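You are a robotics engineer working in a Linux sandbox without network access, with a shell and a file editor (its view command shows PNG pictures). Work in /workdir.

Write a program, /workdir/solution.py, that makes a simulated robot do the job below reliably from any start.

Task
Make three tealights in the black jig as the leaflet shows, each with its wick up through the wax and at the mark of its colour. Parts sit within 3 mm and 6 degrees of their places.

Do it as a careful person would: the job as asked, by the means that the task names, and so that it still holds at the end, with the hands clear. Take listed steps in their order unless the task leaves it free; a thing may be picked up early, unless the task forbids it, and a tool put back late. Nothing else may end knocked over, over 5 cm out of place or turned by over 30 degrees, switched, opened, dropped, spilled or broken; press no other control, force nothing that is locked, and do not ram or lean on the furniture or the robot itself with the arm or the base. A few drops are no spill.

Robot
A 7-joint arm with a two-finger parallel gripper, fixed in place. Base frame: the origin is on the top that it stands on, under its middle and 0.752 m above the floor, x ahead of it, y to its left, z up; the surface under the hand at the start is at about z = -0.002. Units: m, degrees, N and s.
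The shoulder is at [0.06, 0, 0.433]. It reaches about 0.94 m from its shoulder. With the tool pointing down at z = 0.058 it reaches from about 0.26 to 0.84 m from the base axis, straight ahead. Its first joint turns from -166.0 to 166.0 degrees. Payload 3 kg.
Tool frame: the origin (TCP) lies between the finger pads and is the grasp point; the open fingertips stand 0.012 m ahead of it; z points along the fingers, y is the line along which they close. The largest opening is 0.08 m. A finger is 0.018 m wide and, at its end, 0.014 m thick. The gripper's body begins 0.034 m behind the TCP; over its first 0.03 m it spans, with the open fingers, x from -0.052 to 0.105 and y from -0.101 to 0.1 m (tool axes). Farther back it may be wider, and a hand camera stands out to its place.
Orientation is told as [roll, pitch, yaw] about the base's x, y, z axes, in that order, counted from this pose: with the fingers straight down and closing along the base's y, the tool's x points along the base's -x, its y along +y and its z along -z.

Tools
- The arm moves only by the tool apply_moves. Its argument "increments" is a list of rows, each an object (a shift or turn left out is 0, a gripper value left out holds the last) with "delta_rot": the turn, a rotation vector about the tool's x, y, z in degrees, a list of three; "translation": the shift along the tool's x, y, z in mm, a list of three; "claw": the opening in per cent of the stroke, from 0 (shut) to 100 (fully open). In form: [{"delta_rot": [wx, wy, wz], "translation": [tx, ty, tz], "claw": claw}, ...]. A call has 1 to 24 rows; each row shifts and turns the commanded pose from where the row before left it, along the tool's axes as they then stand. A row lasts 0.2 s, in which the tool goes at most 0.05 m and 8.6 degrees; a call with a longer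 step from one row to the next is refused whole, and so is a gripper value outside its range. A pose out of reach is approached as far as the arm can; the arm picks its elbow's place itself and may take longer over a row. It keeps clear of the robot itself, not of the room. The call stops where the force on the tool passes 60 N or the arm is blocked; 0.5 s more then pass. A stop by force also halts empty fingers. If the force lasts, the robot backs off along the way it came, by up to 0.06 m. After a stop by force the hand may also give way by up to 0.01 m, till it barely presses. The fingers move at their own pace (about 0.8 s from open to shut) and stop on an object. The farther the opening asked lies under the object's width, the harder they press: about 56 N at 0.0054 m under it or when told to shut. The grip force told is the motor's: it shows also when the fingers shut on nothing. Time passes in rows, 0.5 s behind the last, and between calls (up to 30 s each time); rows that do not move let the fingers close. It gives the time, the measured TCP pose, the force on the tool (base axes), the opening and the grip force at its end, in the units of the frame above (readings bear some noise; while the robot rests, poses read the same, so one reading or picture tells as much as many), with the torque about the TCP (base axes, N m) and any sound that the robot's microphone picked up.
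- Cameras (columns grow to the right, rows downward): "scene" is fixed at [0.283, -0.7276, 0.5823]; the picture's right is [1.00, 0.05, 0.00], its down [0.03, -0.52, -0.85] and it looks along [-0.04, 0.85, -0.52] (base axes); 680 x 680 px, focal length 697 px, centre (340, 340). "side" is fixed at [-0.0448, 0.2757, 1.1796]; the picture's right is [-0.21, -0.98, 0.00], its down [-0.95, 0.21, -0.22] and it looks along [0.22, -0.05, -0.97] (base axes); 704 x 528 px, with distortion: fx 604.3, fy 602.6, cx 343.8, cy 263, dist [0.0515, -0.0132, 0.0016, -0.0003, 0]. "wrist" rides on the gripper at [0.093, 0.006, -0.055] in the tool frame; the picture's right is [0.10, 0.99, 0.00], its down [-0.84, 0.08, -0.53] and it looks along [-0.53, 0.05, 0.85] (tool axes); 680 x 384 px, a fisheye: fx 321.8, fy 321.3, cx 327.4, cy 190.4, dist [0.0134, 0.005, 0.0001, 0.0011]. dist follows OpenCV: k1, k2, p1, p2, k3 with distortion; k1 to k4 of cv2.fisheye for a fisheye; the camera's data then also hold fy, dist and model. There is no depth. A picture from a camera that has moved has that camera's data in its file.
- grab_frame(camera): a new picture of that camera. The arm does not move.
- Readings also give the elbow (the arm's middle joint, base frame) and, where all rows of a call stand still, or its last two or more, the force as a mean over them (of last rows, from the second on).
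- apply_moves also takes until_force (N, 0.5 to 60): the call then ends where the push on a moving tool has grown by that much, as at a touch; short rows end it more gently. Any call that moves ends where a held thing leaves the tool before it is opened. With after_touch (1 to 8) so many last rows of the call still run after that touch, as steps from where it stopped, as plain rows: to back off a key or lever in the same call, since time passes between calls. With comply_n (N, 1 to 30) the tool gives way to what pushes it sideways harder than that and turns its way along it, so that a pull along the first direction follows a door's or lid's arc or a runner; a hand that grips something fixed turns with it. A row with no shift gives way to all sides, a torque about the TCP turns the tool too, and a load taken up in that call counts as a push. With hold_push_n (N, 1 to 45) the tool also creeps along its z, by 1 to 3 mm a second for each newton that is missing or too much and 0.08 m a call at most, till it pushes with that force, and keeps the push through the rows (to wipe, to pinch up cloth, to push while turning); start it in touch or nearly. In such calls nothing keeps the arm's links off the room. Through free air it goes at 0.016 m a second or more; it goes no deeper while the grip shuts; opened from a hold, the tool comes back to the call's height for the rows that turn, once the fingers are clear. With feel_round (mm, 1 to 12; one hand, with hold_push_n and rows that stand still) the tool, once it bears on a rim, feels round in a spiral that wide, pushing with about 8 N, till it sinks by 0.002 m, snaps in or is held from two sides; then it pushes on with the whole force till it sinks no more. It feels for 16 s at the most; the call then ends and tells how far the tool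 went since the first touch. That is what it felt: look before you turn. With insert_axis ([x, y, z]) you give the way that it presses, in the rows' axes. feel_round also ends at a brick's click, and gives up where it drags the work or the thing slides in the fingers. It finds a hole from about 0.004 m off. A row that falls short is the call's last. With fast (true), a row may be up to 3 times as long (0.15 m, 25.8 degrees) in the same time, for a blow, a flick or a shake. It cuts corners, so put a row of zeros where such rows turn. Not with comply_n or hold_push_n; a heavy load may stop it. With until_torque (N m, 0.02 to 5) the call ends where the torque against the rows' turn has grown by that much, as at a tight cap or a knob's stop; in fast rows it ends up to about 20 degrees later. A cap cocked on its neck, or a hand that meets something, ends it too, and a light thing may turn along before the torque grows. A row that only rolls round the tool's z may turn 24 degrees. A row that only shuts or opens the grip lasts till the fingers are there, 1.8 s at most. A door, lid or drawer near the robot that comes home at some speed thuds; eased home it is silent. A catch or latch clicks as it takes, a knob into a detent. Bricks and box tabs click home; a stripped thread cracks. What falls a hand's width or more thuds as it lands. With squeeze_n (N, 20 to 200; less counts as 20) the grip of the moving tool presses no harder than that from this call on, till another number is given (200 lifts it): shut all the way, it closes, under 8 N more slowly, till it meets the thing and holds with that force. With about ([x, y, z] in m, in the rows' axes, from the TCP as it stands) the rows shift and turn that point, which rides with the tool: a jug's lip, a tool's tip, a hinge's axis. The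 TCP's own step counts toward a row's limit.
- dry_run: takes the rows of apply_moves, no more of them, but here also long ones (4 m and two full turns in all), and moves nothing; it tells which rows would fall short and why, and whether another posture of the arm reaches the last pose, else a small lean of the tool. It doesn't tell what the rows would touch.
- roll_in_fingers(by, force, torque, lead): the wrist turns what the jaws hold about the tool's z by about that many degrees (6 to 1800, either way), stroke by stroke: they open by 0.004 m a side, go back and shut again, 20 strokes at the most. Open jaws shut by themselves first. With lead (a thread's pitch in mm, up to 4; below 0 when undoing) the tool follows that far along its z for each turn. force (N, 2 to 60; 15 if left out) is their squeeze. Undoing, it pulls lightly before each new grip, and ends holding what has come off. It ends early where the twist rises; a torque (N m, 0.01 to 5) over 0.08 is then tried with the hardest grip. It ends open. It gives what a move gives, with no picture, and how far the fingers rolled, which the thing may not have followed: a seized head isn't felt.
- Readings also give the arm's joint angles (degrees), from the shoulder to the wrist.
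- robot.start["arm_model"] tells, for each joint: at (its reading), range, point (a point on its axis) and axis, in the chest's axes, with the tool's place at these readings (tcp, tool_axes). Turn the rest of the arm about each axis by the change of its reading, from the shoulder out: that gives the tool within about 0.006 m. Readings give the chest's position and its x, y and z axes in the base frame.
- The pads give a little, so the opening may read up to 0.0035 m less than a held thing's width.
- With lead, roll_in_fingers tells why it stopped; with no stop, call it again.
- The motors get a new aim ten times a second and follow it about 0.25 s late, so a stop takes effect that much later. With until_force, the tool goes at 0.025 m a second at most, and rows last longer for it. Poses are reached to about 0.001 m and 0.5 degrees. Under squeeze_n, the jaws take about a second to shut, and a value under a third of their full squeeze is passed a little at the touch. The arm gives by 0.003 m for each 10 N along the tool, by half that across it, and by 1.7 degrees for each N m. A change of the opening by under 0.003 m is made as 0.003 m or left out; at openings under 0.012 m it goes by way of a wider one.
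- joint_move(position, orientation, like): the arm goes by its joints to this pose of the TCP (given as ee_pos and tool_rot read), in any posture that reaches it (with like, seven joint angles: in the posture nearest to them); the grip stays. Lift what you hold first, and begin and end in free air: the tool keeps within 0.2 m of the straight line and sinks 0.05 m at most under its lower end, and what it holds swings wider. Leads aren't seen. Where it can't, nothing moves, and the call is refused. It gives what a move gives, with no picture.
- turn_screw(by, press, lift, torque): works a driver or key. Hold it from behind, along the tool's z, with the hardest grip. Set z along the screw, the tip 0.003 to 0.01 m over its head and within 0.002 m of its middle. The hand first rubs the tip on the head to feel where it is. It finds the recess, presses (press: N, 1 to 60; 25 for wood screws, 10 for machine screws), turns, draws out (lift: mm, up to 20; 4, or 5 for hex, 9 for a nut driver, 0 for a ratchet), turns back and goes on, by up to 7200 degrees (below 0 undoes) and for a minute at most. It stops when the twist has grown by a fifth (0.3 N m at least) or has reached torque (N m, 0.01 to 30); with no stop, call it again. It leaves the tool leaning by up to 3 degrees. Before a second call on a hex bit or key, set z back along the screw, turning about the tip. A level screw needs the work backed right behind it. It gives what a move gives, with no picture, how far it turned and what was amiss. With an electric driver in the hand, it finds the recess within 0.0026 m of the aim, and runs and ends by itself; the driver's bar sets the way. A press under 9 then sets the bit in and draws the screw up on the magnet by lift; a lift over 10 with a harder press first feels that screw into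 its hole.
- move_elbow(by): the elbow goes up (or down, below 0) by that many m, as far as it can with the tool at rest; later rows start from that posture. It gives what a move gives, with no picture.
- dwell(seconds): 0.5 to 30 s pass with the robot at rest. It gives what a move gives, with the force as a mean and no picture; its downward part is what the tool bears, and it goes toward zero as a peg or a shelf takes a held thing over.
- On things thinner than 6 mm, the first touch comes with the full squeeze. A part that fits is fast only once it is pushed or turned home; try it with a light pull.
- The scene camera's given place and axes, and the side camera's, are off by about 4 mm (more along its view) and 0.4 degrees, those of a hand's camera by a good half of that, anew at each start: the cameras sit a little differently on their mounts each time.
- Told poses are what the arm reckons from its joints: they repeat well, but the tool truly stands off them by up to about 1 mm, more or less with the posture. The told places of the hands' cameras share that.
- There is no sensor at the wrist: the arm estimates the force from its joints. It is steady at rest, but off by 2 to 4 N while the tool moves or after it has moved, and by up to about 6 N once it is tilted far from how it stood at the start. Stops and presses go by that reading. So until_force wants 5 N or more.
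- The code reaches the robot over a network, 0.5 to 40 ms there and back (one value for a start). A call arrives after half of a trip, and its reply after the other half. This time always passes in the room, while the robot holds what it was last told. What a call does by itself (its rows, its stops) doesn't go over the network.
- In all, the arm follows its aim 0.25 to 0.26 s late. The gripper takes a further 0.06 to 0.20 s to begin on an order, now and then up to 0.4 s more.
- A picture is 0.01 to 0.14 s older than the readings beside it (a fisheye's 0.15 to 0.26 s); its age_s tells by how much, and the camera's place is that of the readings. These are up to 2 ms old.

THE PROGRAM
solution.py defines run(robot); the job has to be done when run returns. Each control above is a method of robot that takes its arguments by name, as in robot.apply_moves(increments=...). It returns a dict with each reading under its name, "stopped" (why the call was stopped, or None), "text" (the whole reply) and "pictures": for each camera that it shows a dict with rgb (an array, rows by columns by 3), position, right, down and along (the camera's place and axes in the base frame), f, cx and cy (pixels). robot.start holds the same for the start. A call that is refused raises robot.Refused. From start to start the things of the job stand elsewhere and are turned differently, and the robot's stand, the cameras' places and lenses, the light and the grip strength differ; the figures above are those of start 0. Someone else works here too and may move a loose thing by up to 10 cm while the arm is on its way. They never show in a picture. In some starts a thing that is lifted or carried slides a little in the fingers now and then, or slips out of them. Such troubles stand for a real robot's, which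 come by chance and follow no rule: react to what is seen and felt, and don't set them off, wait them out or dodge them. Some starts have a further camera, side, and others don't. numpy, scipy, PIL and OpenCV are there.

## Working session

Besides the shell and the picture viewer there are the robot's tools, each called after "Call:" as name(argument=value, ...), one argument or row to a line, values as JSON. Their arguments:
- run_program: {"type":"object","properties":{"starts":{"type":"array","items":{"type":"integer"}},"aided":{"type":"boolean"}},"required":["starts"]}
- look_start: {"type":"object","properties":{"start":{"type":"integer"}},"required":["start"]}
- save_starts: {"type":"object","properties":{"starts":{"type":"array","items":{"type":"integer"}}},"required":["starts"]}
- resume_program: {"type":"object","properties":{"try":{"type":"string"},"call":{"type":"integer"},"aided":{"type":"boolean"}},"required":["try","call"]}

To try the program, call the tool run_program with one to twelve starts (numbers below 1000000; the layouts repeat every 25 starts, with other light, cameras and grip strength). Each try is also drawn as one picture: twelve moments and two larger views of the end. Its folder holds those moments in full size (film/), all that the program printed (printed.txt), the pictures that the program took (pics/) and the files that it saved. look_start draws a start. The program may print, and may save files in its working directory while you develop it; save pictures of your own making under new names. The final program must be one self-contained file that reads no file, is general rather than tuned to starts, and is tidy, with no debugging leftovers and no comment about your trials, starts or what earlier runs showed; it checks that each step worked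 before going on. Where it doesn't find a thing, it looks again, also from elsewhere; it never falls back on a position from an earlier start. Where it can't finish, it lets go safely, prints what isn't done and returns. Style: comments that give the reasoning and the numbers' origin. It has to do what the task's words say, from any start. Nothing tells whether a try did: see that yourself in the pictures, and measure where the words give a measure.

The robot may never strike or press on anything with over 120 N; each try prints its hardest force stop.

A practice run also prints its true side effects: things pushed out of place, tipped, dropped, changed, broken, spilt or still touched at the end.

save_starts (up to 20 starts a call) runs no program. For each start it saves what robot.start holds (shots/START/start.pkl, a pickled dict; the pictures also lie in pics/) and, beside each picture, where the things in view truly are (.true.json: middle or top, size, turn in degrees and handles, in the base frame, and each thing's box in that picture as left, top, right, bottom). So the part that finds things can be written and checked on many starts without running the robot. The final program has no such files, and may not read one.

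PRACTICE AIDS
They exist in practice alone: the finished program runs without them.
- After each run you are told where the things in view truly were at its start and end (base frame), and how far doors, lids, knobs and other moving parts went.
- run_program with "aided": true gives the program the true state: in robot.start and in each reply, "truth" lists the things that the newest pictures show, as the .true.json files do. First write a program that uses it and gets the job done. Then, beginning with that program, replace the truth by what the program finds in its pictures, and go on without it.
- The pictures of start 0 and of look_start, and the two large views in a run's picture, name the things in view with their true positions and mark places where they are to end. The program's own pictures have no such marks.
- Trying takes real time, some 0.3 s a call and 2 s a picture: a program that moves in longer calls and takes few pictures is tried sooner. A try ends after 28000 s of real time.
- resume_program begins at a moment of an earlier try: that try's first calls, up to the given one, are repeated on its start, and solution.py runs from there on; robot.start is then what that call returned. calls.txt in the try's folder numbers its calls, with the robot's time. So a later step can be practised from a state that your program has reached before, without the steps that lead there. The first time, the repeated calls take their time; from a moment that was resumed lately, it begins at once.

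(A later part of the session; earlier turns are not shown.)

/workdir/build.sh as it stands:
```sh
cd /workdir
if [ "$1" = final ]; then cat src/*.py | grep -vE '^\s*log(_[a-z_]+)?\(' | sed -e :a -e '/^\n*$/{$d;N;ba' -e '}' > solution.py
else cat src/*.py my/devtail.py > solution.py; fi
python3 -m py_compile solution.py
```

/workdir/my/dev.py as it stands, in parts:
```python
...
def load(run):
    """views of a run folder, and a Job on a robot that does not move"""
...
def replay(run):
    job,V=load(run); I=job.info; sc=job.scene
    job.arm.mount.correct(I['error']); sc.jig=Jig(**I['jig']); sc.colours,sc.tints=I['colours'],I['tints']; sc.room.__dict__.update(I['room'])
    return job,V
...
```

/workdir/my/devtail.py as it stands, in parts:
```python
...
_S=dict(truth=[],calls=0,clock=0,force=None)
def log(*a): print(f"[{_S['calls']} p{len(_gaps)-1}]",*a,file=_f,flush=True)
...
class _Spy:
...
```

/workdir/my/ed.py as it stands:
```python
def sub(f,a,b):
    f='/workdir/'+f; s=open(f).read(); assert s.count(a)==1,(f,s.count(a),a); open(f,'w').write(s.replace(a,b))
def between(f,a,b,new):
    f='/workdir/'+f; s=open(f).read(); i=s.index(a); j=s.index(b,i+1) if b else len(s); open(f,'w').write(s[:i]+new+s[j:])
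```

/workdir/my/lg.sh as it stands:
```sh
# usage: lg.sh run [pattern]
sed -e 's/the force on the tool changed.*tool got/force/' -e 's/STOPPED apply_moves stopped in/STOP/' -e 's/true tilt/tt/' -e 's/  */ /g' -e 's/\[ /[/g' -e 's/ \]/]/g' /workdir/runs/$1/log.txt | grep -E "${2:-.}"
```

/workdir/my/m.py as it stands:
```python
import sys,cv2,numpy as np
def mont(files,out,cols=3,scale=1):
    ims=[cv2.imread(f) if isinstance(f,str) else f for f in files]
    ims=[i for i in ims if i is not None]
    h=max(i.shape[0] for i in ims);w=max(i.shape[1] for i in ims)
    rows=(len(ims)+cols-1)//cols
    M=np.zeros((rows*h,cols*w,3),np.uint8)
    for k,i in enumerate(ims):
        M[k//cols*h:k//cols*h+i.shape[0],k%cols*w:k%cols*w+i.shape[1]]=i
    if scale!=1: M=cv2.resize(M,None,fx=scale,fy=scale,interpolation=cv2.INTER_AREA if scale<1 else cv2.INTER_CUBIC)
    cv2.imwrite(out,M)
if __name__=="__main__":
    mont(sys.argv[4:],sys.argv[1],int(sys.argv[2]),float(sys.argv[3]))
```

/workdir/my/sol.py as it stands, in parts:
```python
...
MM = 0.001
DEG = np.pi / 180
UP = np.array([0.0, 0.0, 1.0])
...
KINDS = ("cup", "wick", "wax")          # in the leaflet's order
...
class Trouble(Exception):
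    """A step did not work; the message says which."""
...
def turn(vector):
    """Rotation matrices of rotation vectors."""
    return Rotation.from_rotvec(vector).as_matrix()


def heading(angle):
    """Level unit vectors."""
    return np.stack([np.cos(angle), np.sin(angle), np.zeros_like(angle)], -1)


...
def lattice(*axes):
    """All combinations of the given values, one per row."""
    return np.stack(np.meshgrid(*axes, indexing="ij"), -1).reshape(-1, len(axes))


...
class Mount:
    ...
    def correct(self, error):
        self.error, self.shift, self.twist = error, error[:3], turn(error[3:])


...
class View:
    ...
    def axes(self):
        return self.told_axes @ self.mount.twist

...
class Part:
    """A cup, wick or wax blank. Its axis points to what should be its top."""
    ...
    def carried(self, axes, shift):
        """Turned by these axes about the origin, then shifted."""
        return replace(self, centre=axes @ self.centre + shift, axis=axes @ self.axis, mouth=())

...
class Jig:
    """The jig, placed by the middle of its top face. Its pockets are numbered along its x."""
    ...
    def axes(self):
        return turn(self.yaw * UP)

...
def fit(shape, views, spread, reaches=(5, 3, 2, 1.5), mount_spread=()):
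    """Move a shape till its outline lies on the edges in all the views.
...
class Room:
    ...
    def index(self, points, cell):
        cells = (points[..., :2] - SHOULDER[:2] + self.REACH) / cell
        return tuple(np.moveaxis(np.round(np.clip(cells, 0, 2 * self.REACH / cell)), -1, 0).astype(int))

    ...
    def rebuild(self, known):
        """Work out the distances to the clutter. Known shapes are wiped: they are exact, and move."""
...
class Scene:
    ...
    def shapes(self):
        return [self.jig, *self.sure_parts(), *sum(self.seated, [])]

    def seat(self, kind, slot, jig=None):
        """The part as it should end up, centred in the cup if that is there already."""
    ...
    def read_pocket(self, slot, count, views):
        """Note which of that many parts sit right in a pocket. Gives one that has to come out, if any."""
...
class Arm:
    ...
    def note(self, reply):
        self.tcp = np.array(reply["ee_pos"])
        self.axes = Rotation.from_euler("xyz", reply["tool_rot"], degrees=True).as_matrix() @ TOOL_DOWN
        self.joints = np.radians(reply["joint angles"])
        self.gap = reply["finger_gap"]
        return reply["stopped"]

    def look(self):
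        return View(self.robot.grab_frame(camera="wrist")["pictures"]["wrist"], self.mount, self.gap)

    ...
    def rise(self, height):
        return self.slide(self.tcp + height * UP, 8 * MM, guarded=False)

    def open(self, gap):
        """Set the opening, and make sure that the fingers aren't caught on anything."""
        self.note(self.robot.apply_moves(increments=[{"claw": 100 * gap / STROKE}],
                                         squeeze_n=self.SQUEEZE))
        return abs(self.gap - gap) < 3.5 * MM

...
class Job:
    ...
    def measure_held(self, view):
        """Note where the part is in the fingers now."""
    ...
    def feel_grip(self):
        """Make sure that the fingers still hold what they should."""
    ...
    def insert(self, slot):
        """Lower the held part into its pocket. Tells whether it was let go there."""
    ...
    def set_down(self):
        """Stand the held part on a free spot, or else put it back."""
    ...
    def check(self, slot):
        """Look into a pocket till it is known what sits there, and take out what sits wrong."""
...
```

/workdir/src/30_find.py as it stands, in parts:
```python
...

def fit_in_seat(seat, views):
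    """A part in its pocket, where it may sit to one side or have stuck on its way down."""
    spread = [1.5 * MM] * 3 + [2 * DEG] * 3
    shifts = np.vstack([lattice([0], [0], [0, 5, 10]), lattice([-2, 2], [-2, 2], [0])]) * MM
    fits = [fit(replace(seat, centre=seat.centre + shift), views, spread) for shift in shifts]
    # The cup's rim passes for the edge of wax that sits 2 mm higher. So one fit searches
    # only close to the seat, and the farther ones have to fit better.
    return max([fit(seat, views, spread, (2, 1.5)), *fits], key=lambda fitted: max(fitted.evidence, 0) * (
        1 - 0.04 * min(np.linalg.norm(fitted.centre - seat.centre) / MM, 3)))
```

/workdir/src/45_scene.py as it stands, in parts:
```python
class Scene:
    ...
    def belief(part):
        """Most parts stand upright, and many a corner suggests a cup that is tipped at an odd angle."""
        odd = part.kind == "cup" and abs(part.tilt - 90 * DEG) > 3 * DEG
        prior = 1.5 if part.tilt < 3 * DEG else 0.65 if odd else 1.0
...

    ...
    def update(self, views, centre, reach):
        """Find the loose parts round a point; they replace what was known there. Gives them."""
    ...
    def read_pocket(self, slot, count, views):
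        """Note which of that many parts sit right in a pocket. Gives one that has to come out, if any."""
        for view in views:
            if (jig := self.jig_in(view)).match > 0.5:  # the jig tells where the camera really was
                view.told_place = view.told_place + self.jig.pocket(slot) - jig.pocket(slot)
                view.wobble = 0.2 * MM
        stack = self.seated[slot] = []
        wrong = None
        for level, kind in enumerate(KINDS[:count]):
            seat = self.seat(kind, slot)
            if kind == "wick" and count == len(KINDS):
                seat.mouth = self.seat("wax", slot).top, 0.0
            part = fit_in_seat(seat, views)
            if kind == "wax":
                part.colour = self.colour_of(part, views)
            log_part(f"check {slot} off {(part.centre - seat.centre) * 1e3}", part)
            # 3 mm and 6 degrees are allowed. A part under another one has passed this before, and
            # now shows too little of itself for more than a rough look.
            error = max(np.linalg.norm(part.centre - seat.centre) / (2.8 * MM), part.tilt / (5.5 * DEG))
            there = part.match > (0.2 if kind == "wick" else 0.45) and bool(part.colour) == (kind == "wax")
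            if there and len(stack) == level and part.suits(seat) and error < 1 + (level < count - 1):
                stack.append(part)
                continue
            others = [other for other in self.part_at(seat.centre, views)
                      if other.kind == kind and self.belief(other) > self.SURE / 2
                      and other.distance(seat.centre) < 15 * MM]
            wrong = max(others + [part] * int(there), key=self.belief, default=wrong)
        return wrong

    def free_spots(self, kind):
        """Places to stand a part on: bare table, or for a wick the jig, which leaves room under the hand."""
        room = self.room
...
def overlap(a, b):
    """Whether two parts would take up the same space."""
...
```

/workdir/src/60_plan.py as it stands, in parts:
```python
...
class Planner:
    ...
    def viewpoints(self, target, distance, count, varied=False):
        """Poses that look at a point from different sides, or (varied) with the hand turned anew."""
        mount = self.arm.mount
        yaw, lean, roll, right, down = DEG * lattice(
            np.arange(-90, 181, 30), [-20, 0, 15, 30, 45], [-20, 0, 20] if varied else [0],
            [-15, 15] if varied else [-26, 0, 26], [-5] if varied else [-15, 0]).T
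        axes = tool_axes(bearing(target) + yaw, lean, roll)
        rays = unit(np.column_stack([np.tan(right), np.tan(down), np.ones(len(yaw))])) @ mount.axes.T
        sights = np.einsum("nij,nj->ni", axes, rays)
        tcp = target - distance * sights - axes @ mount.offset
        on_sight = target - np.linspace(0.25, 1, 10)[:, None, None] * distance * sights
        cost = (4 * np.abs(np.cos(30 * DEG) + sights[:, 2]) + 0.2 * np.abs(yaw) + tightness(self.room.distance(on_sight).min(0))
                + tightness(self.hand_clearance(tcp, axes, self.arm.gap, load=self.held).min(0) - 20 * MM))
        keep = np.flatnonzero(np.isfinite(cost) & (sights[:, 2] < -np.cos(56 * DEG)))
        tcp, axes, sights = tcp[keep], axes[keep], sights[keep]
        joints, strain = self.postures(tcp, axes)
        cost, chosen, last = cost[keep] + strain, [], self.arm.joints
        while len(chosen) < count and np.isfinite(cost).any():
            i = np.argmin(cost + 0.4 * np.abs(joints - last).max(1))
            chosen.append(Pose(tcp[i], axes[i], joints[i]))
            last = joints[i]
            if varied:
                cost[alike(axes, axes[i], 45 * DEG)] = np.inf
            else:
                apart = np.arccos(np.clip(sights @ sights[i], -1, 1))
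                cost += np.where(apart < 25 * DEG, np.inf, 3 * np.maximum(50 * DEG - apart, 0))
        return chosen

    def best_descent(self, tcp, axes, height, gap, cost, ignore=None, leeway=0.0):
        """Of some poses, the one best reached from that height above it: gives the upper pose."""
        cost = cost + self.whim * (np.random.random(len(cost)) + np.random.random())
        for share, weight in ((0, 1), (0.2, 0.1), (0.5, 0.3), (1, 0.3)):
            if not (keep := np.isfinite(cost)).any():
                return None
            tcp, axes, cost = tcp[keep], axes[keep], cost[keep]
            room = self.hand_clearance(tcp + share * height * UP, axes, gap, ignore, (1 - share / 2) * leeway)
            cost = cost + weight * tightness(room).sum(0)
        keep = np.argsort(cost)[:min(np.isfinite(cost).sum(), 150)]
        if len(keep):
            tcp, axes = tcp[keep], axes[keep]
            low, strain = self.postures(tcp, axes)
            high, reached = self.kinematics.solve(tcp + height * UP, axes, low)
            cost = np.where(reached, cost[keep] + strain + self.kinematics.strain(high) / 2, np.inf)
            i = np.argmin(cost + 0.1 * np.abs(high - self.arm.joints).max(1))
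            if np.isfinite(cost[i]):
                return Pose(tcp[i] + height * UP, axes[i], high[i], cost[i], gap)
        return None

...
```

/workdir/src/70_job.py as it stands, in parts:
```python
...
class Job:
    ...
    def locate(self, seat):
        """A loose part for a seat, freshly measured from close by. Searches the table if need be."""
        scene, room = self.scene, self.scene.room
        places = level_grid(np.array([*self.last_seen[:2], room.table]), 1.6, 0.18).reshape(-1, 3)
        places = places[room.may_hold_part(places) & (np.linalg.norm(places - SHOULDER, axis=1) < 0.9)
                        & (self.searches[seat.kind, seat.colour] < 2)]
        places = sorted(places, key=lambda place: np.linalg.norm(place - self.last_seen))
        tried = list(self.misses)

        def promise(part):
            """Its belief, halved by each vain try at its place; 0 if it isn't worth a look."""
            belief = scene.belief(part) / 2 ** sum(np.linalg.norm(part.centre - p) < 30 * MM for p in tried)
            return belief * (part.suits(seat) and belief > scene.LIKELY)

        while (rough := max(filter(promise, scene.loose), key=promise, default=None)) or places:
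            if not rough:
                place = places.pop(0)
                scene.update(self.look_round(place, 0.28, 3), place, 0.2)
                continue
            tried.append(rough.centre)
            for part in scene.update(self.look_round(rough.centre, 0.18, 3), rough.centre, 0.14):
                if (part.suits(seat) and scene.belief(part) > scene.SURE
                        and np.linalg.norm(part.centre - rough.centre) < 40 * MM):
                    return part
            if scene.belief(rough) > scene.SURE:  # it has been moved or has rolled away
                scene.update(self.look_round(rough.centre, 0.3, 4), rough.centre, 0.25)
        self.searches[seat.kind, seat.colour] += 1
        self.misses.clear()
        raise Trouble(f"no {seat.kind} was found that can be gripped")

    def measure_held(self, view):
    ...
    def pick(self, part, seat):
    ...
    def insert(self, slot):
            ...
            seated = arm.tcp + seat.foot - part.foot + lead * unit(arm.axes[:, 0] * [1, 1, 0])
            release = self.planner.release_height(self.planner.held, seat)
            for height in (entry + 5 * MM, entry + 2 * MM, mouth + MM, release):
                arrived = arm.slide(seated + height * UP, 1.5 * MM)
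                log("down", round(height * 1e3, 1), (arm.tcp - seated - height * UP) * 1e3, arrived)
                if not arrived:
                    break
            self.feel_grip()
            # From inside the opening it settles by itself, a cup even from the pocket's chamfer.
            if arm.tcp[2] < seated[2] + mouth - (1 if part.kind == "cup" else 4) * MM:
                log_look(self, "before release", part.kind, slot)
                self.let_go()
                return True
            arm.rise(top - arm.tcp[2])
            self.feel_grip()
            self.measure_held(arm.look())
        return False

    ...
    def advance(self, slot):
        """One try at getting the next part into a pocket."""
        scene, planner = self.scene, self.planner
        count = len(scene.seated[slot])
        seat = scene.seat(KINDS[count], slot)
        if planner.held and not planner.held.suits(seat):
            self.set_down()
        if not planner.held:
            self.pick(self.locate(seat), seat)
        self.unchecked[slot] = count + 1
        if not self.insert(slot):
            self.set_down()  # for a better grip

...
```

View /workdir/my/a.png

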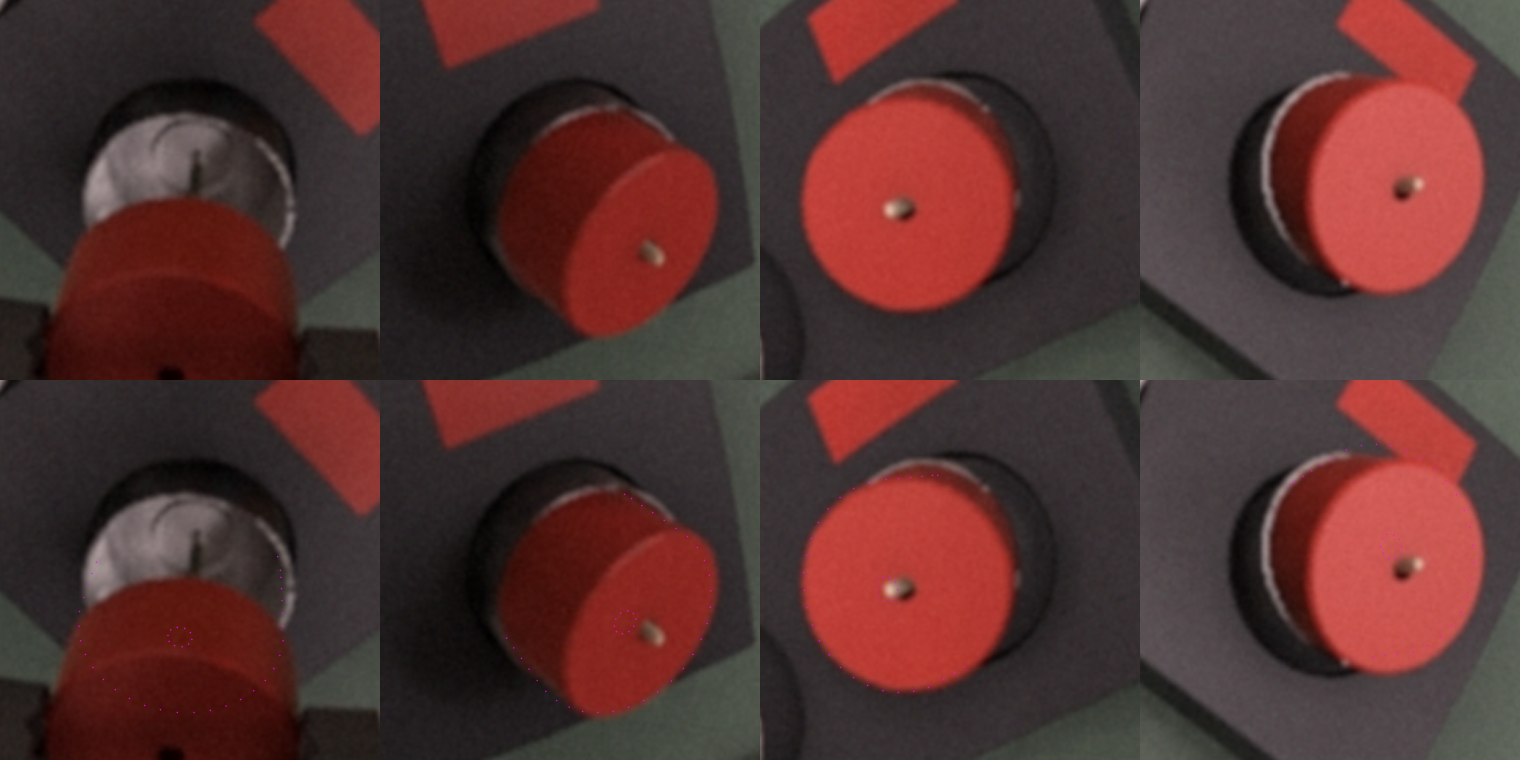

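```bash
cd /workdir && sh my/lg.sh 025_start211 'check 0' | cut -c1-150 | head -3; for d in runs/01[3-9]* runs/02*; do [ -f $d/log.txt ] && awk -v d=$d '/== advance/{k=$5} / down /{if(k=="wax"){n++; if($0~/False/) print d,$0}} /check . off.* wax/{if(0)print}' $d/log.txt; done | cut -c1-120; cat runs/01[3-9]*/log.txt runs/02*/log.txt | grep -c 'advance wax'
cp solution.py my/keep.py; cat > solution.py <<'EOF'
import numpy as np
def run(robot):
    np.set_printoptions(precision=2,suppress=True)
    def show(tag,r):
        print(tag,np.array(r['ee_pos'])*1e3,r['tool_rot'],r['contact_force'],r['finger_gap'])
        for t in robot.grab_frame(camera='wrist').get('truth',[]):
            if np.linalg.norm(np.array(t['centre'][:2])-[.429,.03])<.02: print('   ',t['name'],np.array(t['centre'])*1e3,t['tilt'],[k for k in t] if tag=='start' else '')
    show('start',robot.start)
    show('open',robot.apply_moves(increments=[{'claw':58}]))
EOF
```

```text
[120 p50] check 0 off [-0.2 0.1 0.3] cup [428.4 29.2 19.8] tilt 0.2 m0.84 ev71 
[220 p80] check 0 off [-0.1 0.1 0.4] cup [427.7 28.7 19.6] tilt 0.1 m0.82 ev70 
[220 p80] check 0 off [-0.9 -0.4 0.5] wick [426.8 28.2 28.3] tilt 0.7 m0.62 ev15 
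runs/018_start19 [440 p158] down 9.9 [-0.3 -0.3  0.1] False
runs/019_start0 [578 p182] down 11.0 [ 1.1 -0.8 13.1] False
runs/021_start102 [445 p159] down 9.9 [-0.6  0.4 10.3] False
runs/022_start110 [634 p192] down 21.9 [ 0.6  0.2 15. ] False
runs/022_start110 [643 p195] down 21.9 [ 0.6  1.1 15.7] False
runs/022_start110 [652 p198] down 21.9 [ 0.5  0.1 15.2] False
runs/023_start112 [357 p117] down 10.7 [ 1.   0.9 11.5] False
runs/023_start115 [384 p127] down 9.6 [0.1 0.4 5.8] False
runs/025_start205 [325 p107] down 10.5 [-0.6  0.4  7.4] False
runs/025_start211 [309 p107] down 9.4 [0.6 0.8 6.3] False
213
```

Call:
resume_program(
  try="025_start211",
  call=309,
  aided=true,
)

```text
start 211: the program ran to its end; ended at 416 s after 3 calls; force stops 0; side effects: the hand isn't clear of long wax; picture: runs/026_start211/film.png
truly, at the start (base frame, m): wicking jig middle [0.458, -0.032, 0.006], turned -58.0 degrees; steel candle cup middle [0.538, 0.299, 0.005], turned 156.0 degrees; waxed wick middle [0.532, 0.224, 0.024], turned -92.0 degrees; red wax blank middle [0.274, -0.106, 0.015], turned 21.0 degrees; steel candle cup middle [0.648, 0.209, 0.017], turned 180.0 degrees; waxed wick middle [0.694, 0.109, 0.024], turned 104.0 degrees; yellow wax blank middle [0.725, 0.153, 0.015], turned 44.0 degrees; steel candle cup middle [0.23, -0.236, 0.017], turned -121.0 degrees; waxed wick middle [0.631, 0.007, 0.024], turned 46.0 degrees; green wax blank middle [0.307, -0.303, 0.015], turned -170.0 degrees; yellow t-shirt middle [0.637, -0.193, 0.04], its own corners (two of the hem, then the upper outer ends) [[0.598, -0.094, -0.004], [0.608, -0.129, -0.004], [0.541, -0.152, 0.025], [0.552, -0.143, -0.002]], the middle of its top edge [0.663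, -0.25, 0.073], 12% lying open; wax blank board middle [0.221, -0.225, 0.0], turned -137.0 degrees; tealight leaflet middle [0.355, -0.469, 0.127], turned -137.0 degrees
truly, at the end (base frame, m): wicking jig middle [0.458, -0.032, 0.006], turned -58.0 degrees; steel candle cup middle [0.429, 0.029, 0.02], turned -79.0 degrees; waxed wick middle [0.499, -0.085, 0.029], turned -135.0 degrees; red wax blank middle [0.429, 0.03, 0.034], turned 126.0 degrees; steel candle cup middle [0.5, -0.085, 0.02], turned -143.0 degrees; waxed wick middle [0.465, -0.028, 0.029], turned 39.0 degrees; yellow wax blank middle [0.725, 0.153, 0.015], turned 44.0 degrees; steel candle cup middle [0.464, -0.028, 0.02], turned -47.0 degrees; waxed wick middle [0.429, 0.03, 0.029], turned -143.0 degrees; green wax blank middle [0.307, -0.303, 0.015], turned -170.0 degrees; cup and wick board middle [0.622, 0.153, 0.0], turned -138.0 degrees; yellow t-shirt middle [0.637, -0.193, 0.04], its own corners (two of the hem, then the upper outer ends) [[0.598, -0.094, -0.004], [0.608, -0.129, -0.004], [0.541, -0.152, 0.025], [0.552, -0.143, -0.002]], the middle of its top edge [0.663, -0.25, 0.073], 12% lying open; wax blank board middle [0.221, -0.225, 0.0], turned -137.0 degrees
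start [429.2  28.9  52.7] [-0.1, 15.6, 75.2] [0.2, 0.4, -0.3] 0.033
    steel candle cup [429.  27.  22.] 7 ['name', 'centre', 'size', 'yaw', 'tilt', 'foot_top_z']
    red wax blank [429.  26.  37.] 12 ['name', 'centre', 'size', 'yaw', 'tilt', 'foot_top_z']
    waxed wick [429.  27.  32.] 2 ['name', 'centre', 'size', 'yaw', 'tilt', 'foot_top_z']
open [429.3  27.6  52.9] [-0.1, 15.6, 75.1] [-0.8, 0.8, -0.3] 0.046
    steel candle cup [429.  29.  20.] 0 
    red wax blank [429.  30.  34.] 20 
    waxed wick [429.  30.  29.] 10
```

```bash
cd /workdir/my && cat > e1.py <<'EOF'
from ed import *
between('src/30_find.py','def fit_in_seat',None,'''def fit_in_seat(seat, views):
    """A part in its pocket, where it may sit to one side or have stuck on its way down."""
    spread = [1.5 * MM] * 3 + [2 * DEG] * 3
    shifts = np.vstack([lattice([0], [0], [0, 5, 10]), lattice([-2, 2], [-2, 2], [0])]) * MM
    fits = [fit(replace(seat, centre=seat.centre + shift), views, spread) for shift in shifts]
    if seat.kind != "wick" and max(fitted.match for fitted in fits) < 0.6:
        # A drum with one edge caught on the opening tips in till it jams, at about 20 degrees.
        for way in heading(np.arange(10) * 36 * DEG):
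            edge, tip = seat.radius * way, turn(20 * DEG * np.cross(way, UP))
            centre = seat.mouth[0] + edge + tip @ (seat.height / 2 * UP - edge)
            fits.append(fit(replace(seat, centre=centre, axis=tip @ UP), views, 2 * np.array(spread)))
    # The cup's rim passes for the edge of wax that sits 2 mm higher. So one fit searches
    # only close to the seat, and the farther ones have to fit better.
    return max([fit(seat, views, spread, (2, 1.5)), *fits], key=lambda fitted: max(fitted.evidence, 0) * (
        1 - 0.04 * min(np.linalg.norm(fitted.centre - seat.centre) / MM, 3)))


''')
EOF
python3 e1.py; cat > t28.py <<'EOF'
from dev import *
job,V=replay('025_start211'); sc=job.scene; sc.room.rebuild(sc.shapes())
sol.log_part=lambda t,p: print(t,p.kind,p.centre*1e3,p.tilt/DEG,p.match,p.evidence*1e3)
t=time.time()
print(sc.read_pocket(0,3,V[108:111]),sc.seated[0],time.time()-t)
EOF
python3 t28.py
```

```text
check 0 off [0.258 0.148 0.653] cup [428.854  28.734  20.244] 1.4432764971561909 0.40562481351826674 17.51936920699961
check 0 off [-0.037 -0.056 -0.058] wick [428.559  28.53   28.139] 0.044049668901636606 0.001898788845331526 -4.893052442323656
check 0 off [ 0.234  1.582 14.126] wax [428.831  30.168  34.791] 18.797000862821506 0.7666700021987132 55.072841873953166
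Part(kind='wax', centre=array([0.429, 0.03 , 0.035]), axis=array([0.08 , 0.312, 0.947]), scale=np.float64(0.9507882299891824), colour='red', mouth=(array([0.429, 0.029, 0.031]), np.float64(0.017540370484789056)), match=np.float64(0.7666700021987132), evidence=np.float64(0.055072841873953164)) [] 2.9504756927490234
```

```bash
cd /workdir/my && cat > e1.py <<'EOF'
from ed import *
sub('src/45_scene.py','''        stack = self.seated[slot] = []
        wrong = None
''','''        before, wrong = self.seated[slot], None
        stack = self.seated[slot] = []
''')
sub('src/45_scene.py','''default=wrong)
        return wrong
''','''default=wrong)
        if wrong:  # it hides the parts under it, which are looked at again once it is out
            stack += before[len(stack):KINDS.index(wrong.kind)]
        return wrong
''')
J='src/70_job.py'
sub(J,'''        raise Trouble(f"no {seat.kind} was found that can be gripped")
''','''        return None
''')
sub(J,'freshly measured from close by. Searches','freshly measured from close by, or None. Searches')
sub(J,'''            self.pick(self.locate(seat), seat)
''','''            if not (part := self.locate(seat)):
                self.unchecked[slot] = len(KINDS)  # it may be in the pocket after all
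                raise Trouble(f"no {seat.kind} was found that can be gripped")
            self.pick(part, seat)
''')
sub(J,'''            # From inside the opening it settles by itself, a cup even from the pocket's chamfer.
            if arm.tcp[2] < seated[2] + mouth - (1 if part.kind == "cup" else 4) * MM:
''','''            # A wick settles by itself from inside the cup, and a cup from the pocket's chamfer.
            # Wax that stops early has caught on the rim and swung in the fingers, and would jam.
            enough = {"cup": mouth - MM, "wick": mouth - 4 * MM, "wax": release + 2.5 * MM}
            if arm.tcp[2] < seated[2] + enough[part.kind]:
''')
sub('src/60_plan.py','''        cost, chosen, last = cost[keep] + strain, [], self.arm.joints
''','''        cost = cost[keep] + strain + self.whim * np.random.random(len(keep))
        chosen, last = [], self.arm.joints
''')
EOF
python3 e1.py; cat > mkresume.py <<'EOF'
# mkresume.py RUN PIC CODEFILE : solution.py = dev build whose survey is replaced by the saved state
import sys,pickle,zlib,base64,os
run,pic,code=sys.argv[1],int(sys.argv[2]),open(sys.argv[3]).read()
I=pickle.load(open(f'/workdir/runs/{run}/info.pkl','rb')); I['rec']=[r for r in I['rec'] if r[1]<=pic]; del I['truths']
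os.system('sh /workdir/build.sh')
open('/workdir/solution.py','a').write(f'''
import zlib,base64
_I=_pk.loads(zlib.decompress(base64.b64decode({base64.b64encode(zlib.compress(pickle.dumps(I)))!r})))
_sp=_Spy.__init__
def _si(s,r): _sp(s,r); s.now=r.start; s.start=_I['start']
_Spy.__init__=_si
def _survey(self):
    sc=self.scene; arm=self.arm; arm.note(arm.robot.dwell(seconds=.5)); I=_I
    arm.mount.correct(I['error']); sc.jig=Jig(**I['jig']); sc.colours,sc.tints=I['colours'],I['tints']; sc.room.__dict__.update(I['room'])
    last=lambda tag,kind:[Part(**d) for t,n,d in I['rec'] if t.startswith(tag) and d['kind']==kind][-1]
    for t,n,d in I['rec']:
        p=Part(**d)
        if t.startswith('    b') and sc.belief(p)>sc.SURE: sc.loose=[q for q in sc.loose if not overlap(p,q)]+[p]
        if t=='pre': sc.loose=[q for q in sc.loose if not overlap(p,q)]
{code}
    sc.room.rebuild(sc.shapes())
Job.survey=_survey
_run2=run
def run(robot):
    robot.start=_I['start']; _run2(robot)
''')
EOF
cat > c1.txt <<'EOF'
    sc.seated=[[last(f'check {s}',k) for k in KINDS[:2]] for s in range(3)]
    self.unchecked[0]=3
EOF
python3 mkresume.py 025_start211 107 c1.txt; ls -la ../solution.py
```

```text
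-rw-r--r-- 1 agent agent 133972 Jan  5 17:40 ../solution.py
```

Call:
resume_program(
  try="025_start211",
  call=311,
  aided=true,
)

```text
start 211: the program ran to its end; ended at 600 s after 136 calls; force stops 0; side effects: none; picture: runs/027_start211/film.png
truly, at the start (base frame, m): wicking jig middle [0.458, -0.032, 0.006], turned -58.0 degrees; steel candle cup middle [0.538, 0.299, 0.005], turned 156.0 degrees; waxed wick middle [0.532, 0.224, 0.024], turned -92.0 degrees; red wax blank middle [0.274, -0.106, 0.015], turned 21.0 degrees; steel candle cup middle [0.648, 0.209, 0.017], turned 180.0 degrees; waxed wick middle [0.694, 0.109, 0.024], turned 104.0 degrees; yellow wax blank middle [0.725, 0.153, 0.015], turned 44.0 degrees; steel candle cup middle [0.23, -0.236, 0.017], turned -121.0 degrees; waxed wick middle [0.631, 0.007, 0.024], turned 46.0 degrees; green wax blank middle [0.307, -0.303, 0.015], turned -170.0 degrees; yellow t-shirt middle [0.637, -0.193, 0.04], its own corners (two of the hem, then the upper outer ends) [[0.598, -0.094, -0.004], [0.608, -0.129, -0.004], [0.541, -0.152, 0.025], [0.552, -0.143, -0.002]], the middle of its top edge [0.663, -0.25, 0.073], 12% lying open; wax blank board middle [0.221, -0.225, 0.0], turned -137.0 degrees; tealight leaflet middle [0.355, -0.469, 0.127], turned -137.0 degrees
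truly, at the end (base frame, m): wicking jig middle [0.458, -0.032, 0.006], turned -58.0 degrees; steel candle cup middle [0.428, 0.028, 0.02], turned -78.0 degrees; red wax blank middle [0.428, 0.028, 0.021], turned 138.0 degrees; steel candle cup middle [0.499, -0.084, 0.02], turned -143.0 degrees; yellow wax blank middle [0.464, -0.028, 0.021], turned 164.0 degrees; steel candle cup middle [0.464, -0.028, 0.02], turned -47.0 degrees; green wax blank middle [0.499, -0.084, 0.021], turned -144.0 degrees; yellow t-shirt middle [0.637, -0.193, 0.04], its own corners (two of the hem, then the upper outer ends) [[0.598, -0.094, -0.004], [0.608, -0.129, -0.004], [0.541, -0.152, 0.025], [0.552, -0.143, -0.002]], the middle of its top edge [0.663, -0.25, 0.073], 12% lying open; cup and wick board middle [0.622, 0.153, 0.0], turned -138.0 degrees
All three tealights are made.
```

```bash
cd /workdir && sh my/lg.sh 027_start211 | grep -v ' b[0-9]* ' | cut -c1-170 | head -48; cd my; cat > c2.txt <<'EOF'
    sc.seated=[[last(f'check {s}',k) for k in KINDS[:2]] for s in range(3)]
    sc.room.rebuild(sc.shapes())
    self.unchecked[0]=3
    w=last('held moved','wax'); w.centre=w.centre+arm.tcp-np.array([.4293,.0297,.0882])
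    self.planner.held=w.carried(arm.axes.T,-arm.axes.T@arm.tcp)
    arm.rise(.0882-arm.tcp[2]); self.feel_grip(); self.measure_held(arm.look())
    log([(t['name'],t['centre'],t['tilt']) for t in _S['truth'] if np.linalg.norm(np.array(t['centre'][:2])-[.429,.03])<.03])
    if not self.insert(0): self.set_down()
    self.check(0)
    raise Trouble('end')
EOF
python3 mkresume.py 025_start211 107 c2.txt
```

```text
[8 p2] check 0 off [0.5 0. 0.3] cup [428.6 28.4 19.7] tilt 1.2 m0.41 ev18 ERR [-0.4 -0.6 -0.3] tt 0
[8 p2] check 0 off [0.1 0.2 0.2] wick [428.2 28.6 28.2] tilt 0.1 m0.00 ev-5 ERR [-0.8 -1.4 -0.8] tt 10
[8 p2] check 0 off [0.2 1.6 14.1] red wax [428.3 30. 34.5] tilt 18.7 m0.74 ev53 ERR [-0.7 -0. 0.5] tt 20
[8 p2] grip red wax [428.3 30. 34.5] tilt 18.7 m0.74 ev53 ERR [-0.7 -0. 0.5] tt 20
[8 p2] grip pose [429.3 34.2 92.3] [76. 18.7 -0.] [37. 27. -25. 151. -23. 14. -41.] cost 0.57
[11 p3] pre red wax [428.8 30. 34.6] tilt 18.7 m0.68 ev53 ERR [-0.2 0. 0.6] tt 20
[14 p3] gap 33.099999999999994 34.22837627961057 [-0.1 0.1 -0.4]
[16 p4] held moved [-0.1 0.1 0.1] 0.4 red wax [428.4 30. 79.7] tilt 18.9 m0.83 ev56 ERR [0.4 1. -0.3] tt 20
[16 p4] inhand wax [1.1 0. 13.4] tt 20 clock 443.7
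[22 p7] check 0 off [-0.3 0.4 0.4] cup [428.1 28.8 19.8] tilt 0.4 m0.87 ev76 ERR [0.1 -0.2 -0.2] tt 0
[22 p7] check 0 off [0. -1.5 0.3] wick [428.1 27.4 28.3] tilt 3.0 m0.51 ev10 ERR [0.1 0.4 -0.7] tt 4
[22 p7] == advance wax 0
[22 p7] insert pose [428.1 28.9 85.7] [90. -0.3 0.] [4. 26. 1. 156. 0. -2. -86.] cost 0.02
[25 p8] held moved [-0. 0. 0.] 0.2 red wax [428.2 29.4 72.7] tilt 0.1 m0.83 ev57 ERR [0.2 1.4 -0.3] tt 1
[25 p8] inhand wax [1.2 -0. 12.9] tt 1 clock 453.0
[25 p8] sight jig [-0.1 0.1 0.8] 0.85
[25 p8] sight cup [-0.1 -0.1 0.] 0.42
[27 p9] sight jig [-1.5 -0.2 -0.5] 0.87
[27 p9] sight cup [0.9 0.1 0.] 0.7
[27 p9] inhand low wax [0.1 -0.6 13.1] tt 1 clock 454.4
[28 p9] down 41.0 [0.5 -0.3 0.] True
[29 p9] down 38.0 [0.5 0.6 0.2] True
[30 p9] down 21.3 [-0.1 -1. -0.4] True
[31 p9] down 10.7 [-0.1 -0.1 0.1] True
[32 p10] inhand release wax [0.6 -0.5 13.3] tt 1 clock 461.7
[41 p13] check 0 off [0. 0.2 -0.6] cup [428.2 28.5 18.4] tilt 1.3 m0.72 ev57 ERR [0.2 0.5 -1.6] tt 0
[41 p13] check 0 off [-0.9 -0.7 1.6] wick [427.5 27.9 29.1] tilt 0.6 m0.81 ev14 ERR [-0.5 0.9 0.1] tt 0
[41 p13] check 0 off [-0.9 -0.2 0.4] red wax [427.5 28.4 20.4] tilt 0.6 m0.73 ev40 ERR [-0.5 0.4 -0.6] tt 0
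[41 p13] == advance wax 1
[47 p16] update [725. 153.3 16.4] 0.14 [14, 15, 16]
[47 p16] grip yellow wax [724.7 153.7 15.8] tilt 0.0 m0.86 ev87 ERR [-0.3 0.7 0.8] tt 0
[47 p16] grip pose [724.7 153.7 74.3] [-90. 0. 0.] [13. 55. 0. 90. -0. 35. 103.] cost 0.09
[50 p17] pre yellow wax [725. 154.2 15.7] tilt 0.0 m0.80 ev77 ERR [-0. 1.2 0.7] tt 0
[53 p17] gap 32.9 34.22837627961057 [-0.7 -0.5 -0.]
[55 p18] held moved [-0.5 0.1 0.3] 0.3 yellow wax [724.3 153.4 59.6] tilt 0.3 m0.84 ev58 ERR [-0.7 0.4 -0.4] tt 0
[55 p18] inhand wax [-0.6 0.3 13.8] tt 0 clock 493.4
[55 p18] insert pose [463.8 -28.4 85.8] [30. -0.4 0.] [-5. 28. 0. 150. 0. 1. -34.] cost 0.15
[58 p19] held moved [-0.1 -0. 0.] -0.1 yellow wax [464.6 -27.7 71.7] tilt 0.1 m0.84 ev58 ERR [-0.4 0.3 -0.3] tt 0
[58 p19] inhand wax [-0.8 -0.7 13.5] tt 0 clock 498.4
[58 p19] sight jig [-0.1 0.2 0.5] 0.85
[58 p19] sight cup [0.1 0.3 0.] 0.78
[60 p20] sight jig [0.1 0.4 1.] 0.88
[60 p20] sight cup [-0. 0.1 0.] 0.61
[60 p20] inhand low wax [-0.3 -1.2 13.9] tt 0 clock 499.8
[61 p20] down 40.2 [-0.2 -0.1 0.1] True
[62 p20] down 37.2 [0.1 0.1 -0.4] True
[63 p20] down 21.3 [0.5 0.4 0.4] True
[64 p20] down 10.1 [-0.1 0.2 0.3] True
```

Call:
resume_program(
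  try="025_start211",
  call=309,
  aided=true,
)

```text
start 211: the program ran to its end; ended at 444 s after 24 calls; force stops 0; side effects: none; picture: runs/028_start211/film.png
truly, at the start (base frame, m): wicking jig middle [0.458, -0.032, 0.006], turned -58.0 degrees; steel candle cup middle [0.538, 0.299, 0.005], turned 156.0 degrees; waxed wick middle [0.532, 0.224, 0.024], turned -92.0 degrees; red wax blank middle [0.274, -0.106, 0.015], turned 21.0 degrees; steel candle cup middle [0.648, 0.209, 0.017], turned 180.0 degrees; waxed wick middle [0.694, 0.109, 0.024], turned 104.0 degrees; yellow wax blank middle [0.725, 0.153, 0.015], turned 44.0 degrees; steel candle cup middle [0.23, -0.236, 0.017], turned -121.0 degrees; waxed wick middle [0.631, 0.007, 0.024], turned 46.0 degrees; green wax blank middle [0.307, -0.303, 0.015], turned -170.0 degrees; yellow t-shirt middle [0.637, -0.193, 0.04], its own corners (two of the hem, then the upper outer ends) [[0.598, -0.094, -0.004], [0.608, -0.129, -0.004], [0.541, -0.152, 0.025], [0.552, -0.143, -0.002]], the middle of its top edge [0.663, -0.25, 0.073], 12% lying open; wax blank board middle [0.221, -0.225, 0.0], turned -137.0 degrees; tealight leaflet middle [0.355, -0.469, 0.127], turned -137.0 degrees
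truly, at the end (base frame, m): wicking jig middle [0.458, -0.032, 0.006], turned -58.0 degrees; steel candle cup middle [0.428, 0.028, 0.02], turned -79.0 degrees; waxed wick middle [0.499, -0.085, 0.029], turned -135.0 degrees; red wax blank middle [0.428, 0.028, 0.021], turned 123.0 degrees; steel candle cup middle [0.5, -0.085, 0.02], turned -143.0 degrees; waxed wick middle [0.464, -0.028, 0.029], turned 39.0 degrees; yellow wax blank middle [0.725, 0.153, 0.015], turned 44.0 degrees; steel candle cup middle [0.464, -0.028, 0.02], turned -47.0 degrees; green wax blank middle [0.307, -0.303, 0.015], turned -170.0 degrees; yellow t-shirt middle [0.637, -0.193, 0.04], its own corners (two of the hem, then the upper outer ends) [[0.598, -0.094, -0.004], [0.608, -0.129, -0.004], [0.541, -0.152, 0.025], [0.552, -0.143, -0.002]], the middle of its top edge [0.663, -0.25, 0.073], 12% lying open; cup and wick board middle [0.622, 0.153, 0.0], turned -138.0 degrees
Stopped: end.
Not done: the wax of the yellow tealight, the wax of the green tealight.
```

```bash
cd /workdir && sh my/lg.sh 028_start211 | grep -v ' b[0-9]* ' | cut -c1-220 | head -48
```

```text
[3 p0] held moved [0.6 0. 0.8] 11.5 red wax [427.8 26.8 70.6] tilt 11.7 m0.81 ev56 ERR [-0.2 1.8 -1.4] tt 12
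[3 p0] inhand wax [-2. -0.3 16.] tt 12 clock 418.0
[3 p0] [('steel candle cup', [0.429, 0.028, 0.02], 0), ('red wax blank', [0.428, 0.025, 0.072], 12), ('waxed wick', [0.428, 0.026, 0.029], 4)]
[3 p0] insert pose [427.5 26.3 89.5] [75. 3.8 0.] [14. 25. -8. 156. -5. 0. -64.] cost 0.15
[5 p1] held moved [0.2 0. -0.2] 0.3 red wax [427.8 29.2 72.7] tilt 0.2 m0.82 ev57 ERR [-0.2 1.2 -0.3] tt 1
[5 p1] inhand wax [-2.2 -0.1 16.7] tt 1 clock 419.6
[5 p1] sight jig [0.4 0.6 -0.1] 0.81
[5 p1] sight cup [0.4 -0.4 0.] 0.61
[7 p2] sight jig [-0.2 -0.6 -0.5] 0.84
[7 p2] sight cup [0.3 -0.3 0.] 0.59
[7 p2] inhand low wax [-2.4 -0.3 15.8] tt 1 clock 421.0
[8 p2] down 41.7 [0.2 0.3 0.9] True
[9 p2] down 38.7 [-0.5 0.2 -0.5] True
[10 p2] down 21.3 [-0.3 0.4 -0.3] True
[11 p2] down 7.7 [-0.4 0.5 0.3] True
[12 p3] inhand release wax [-2.8 -0.3 16.7] tt 3 clock 428.7
[21 p6] check 0 off [-0.1 0.3 -0.5] cup [428.1 28.7 18.7] tilt 0.8 m0.74 ev59 ERR [0.1 0.7 -1.3] tt 0
[21 p6] check 0 off [-0. -0.1 -0.1] wick [428. 28.8 27.7] tilt 0.3 m0.84 ev14 ERR [-0. 0.8 -1.3] tt 0
[21 p6] check 0 off [0.1 -0.2 0.3] red wax [428.1 28.7 20.6] tilt 0.5 m0.76 ev43 ERR [0.1 0.7 -0.4] tt 0
[24 p6] cpu 1.875520981
```

```bash
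cd /workdir && sh build.sh && ls -la solution.py
```

```text
-rw-r--r-- 1 agent agent 103707 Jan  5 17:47 solution.py
```

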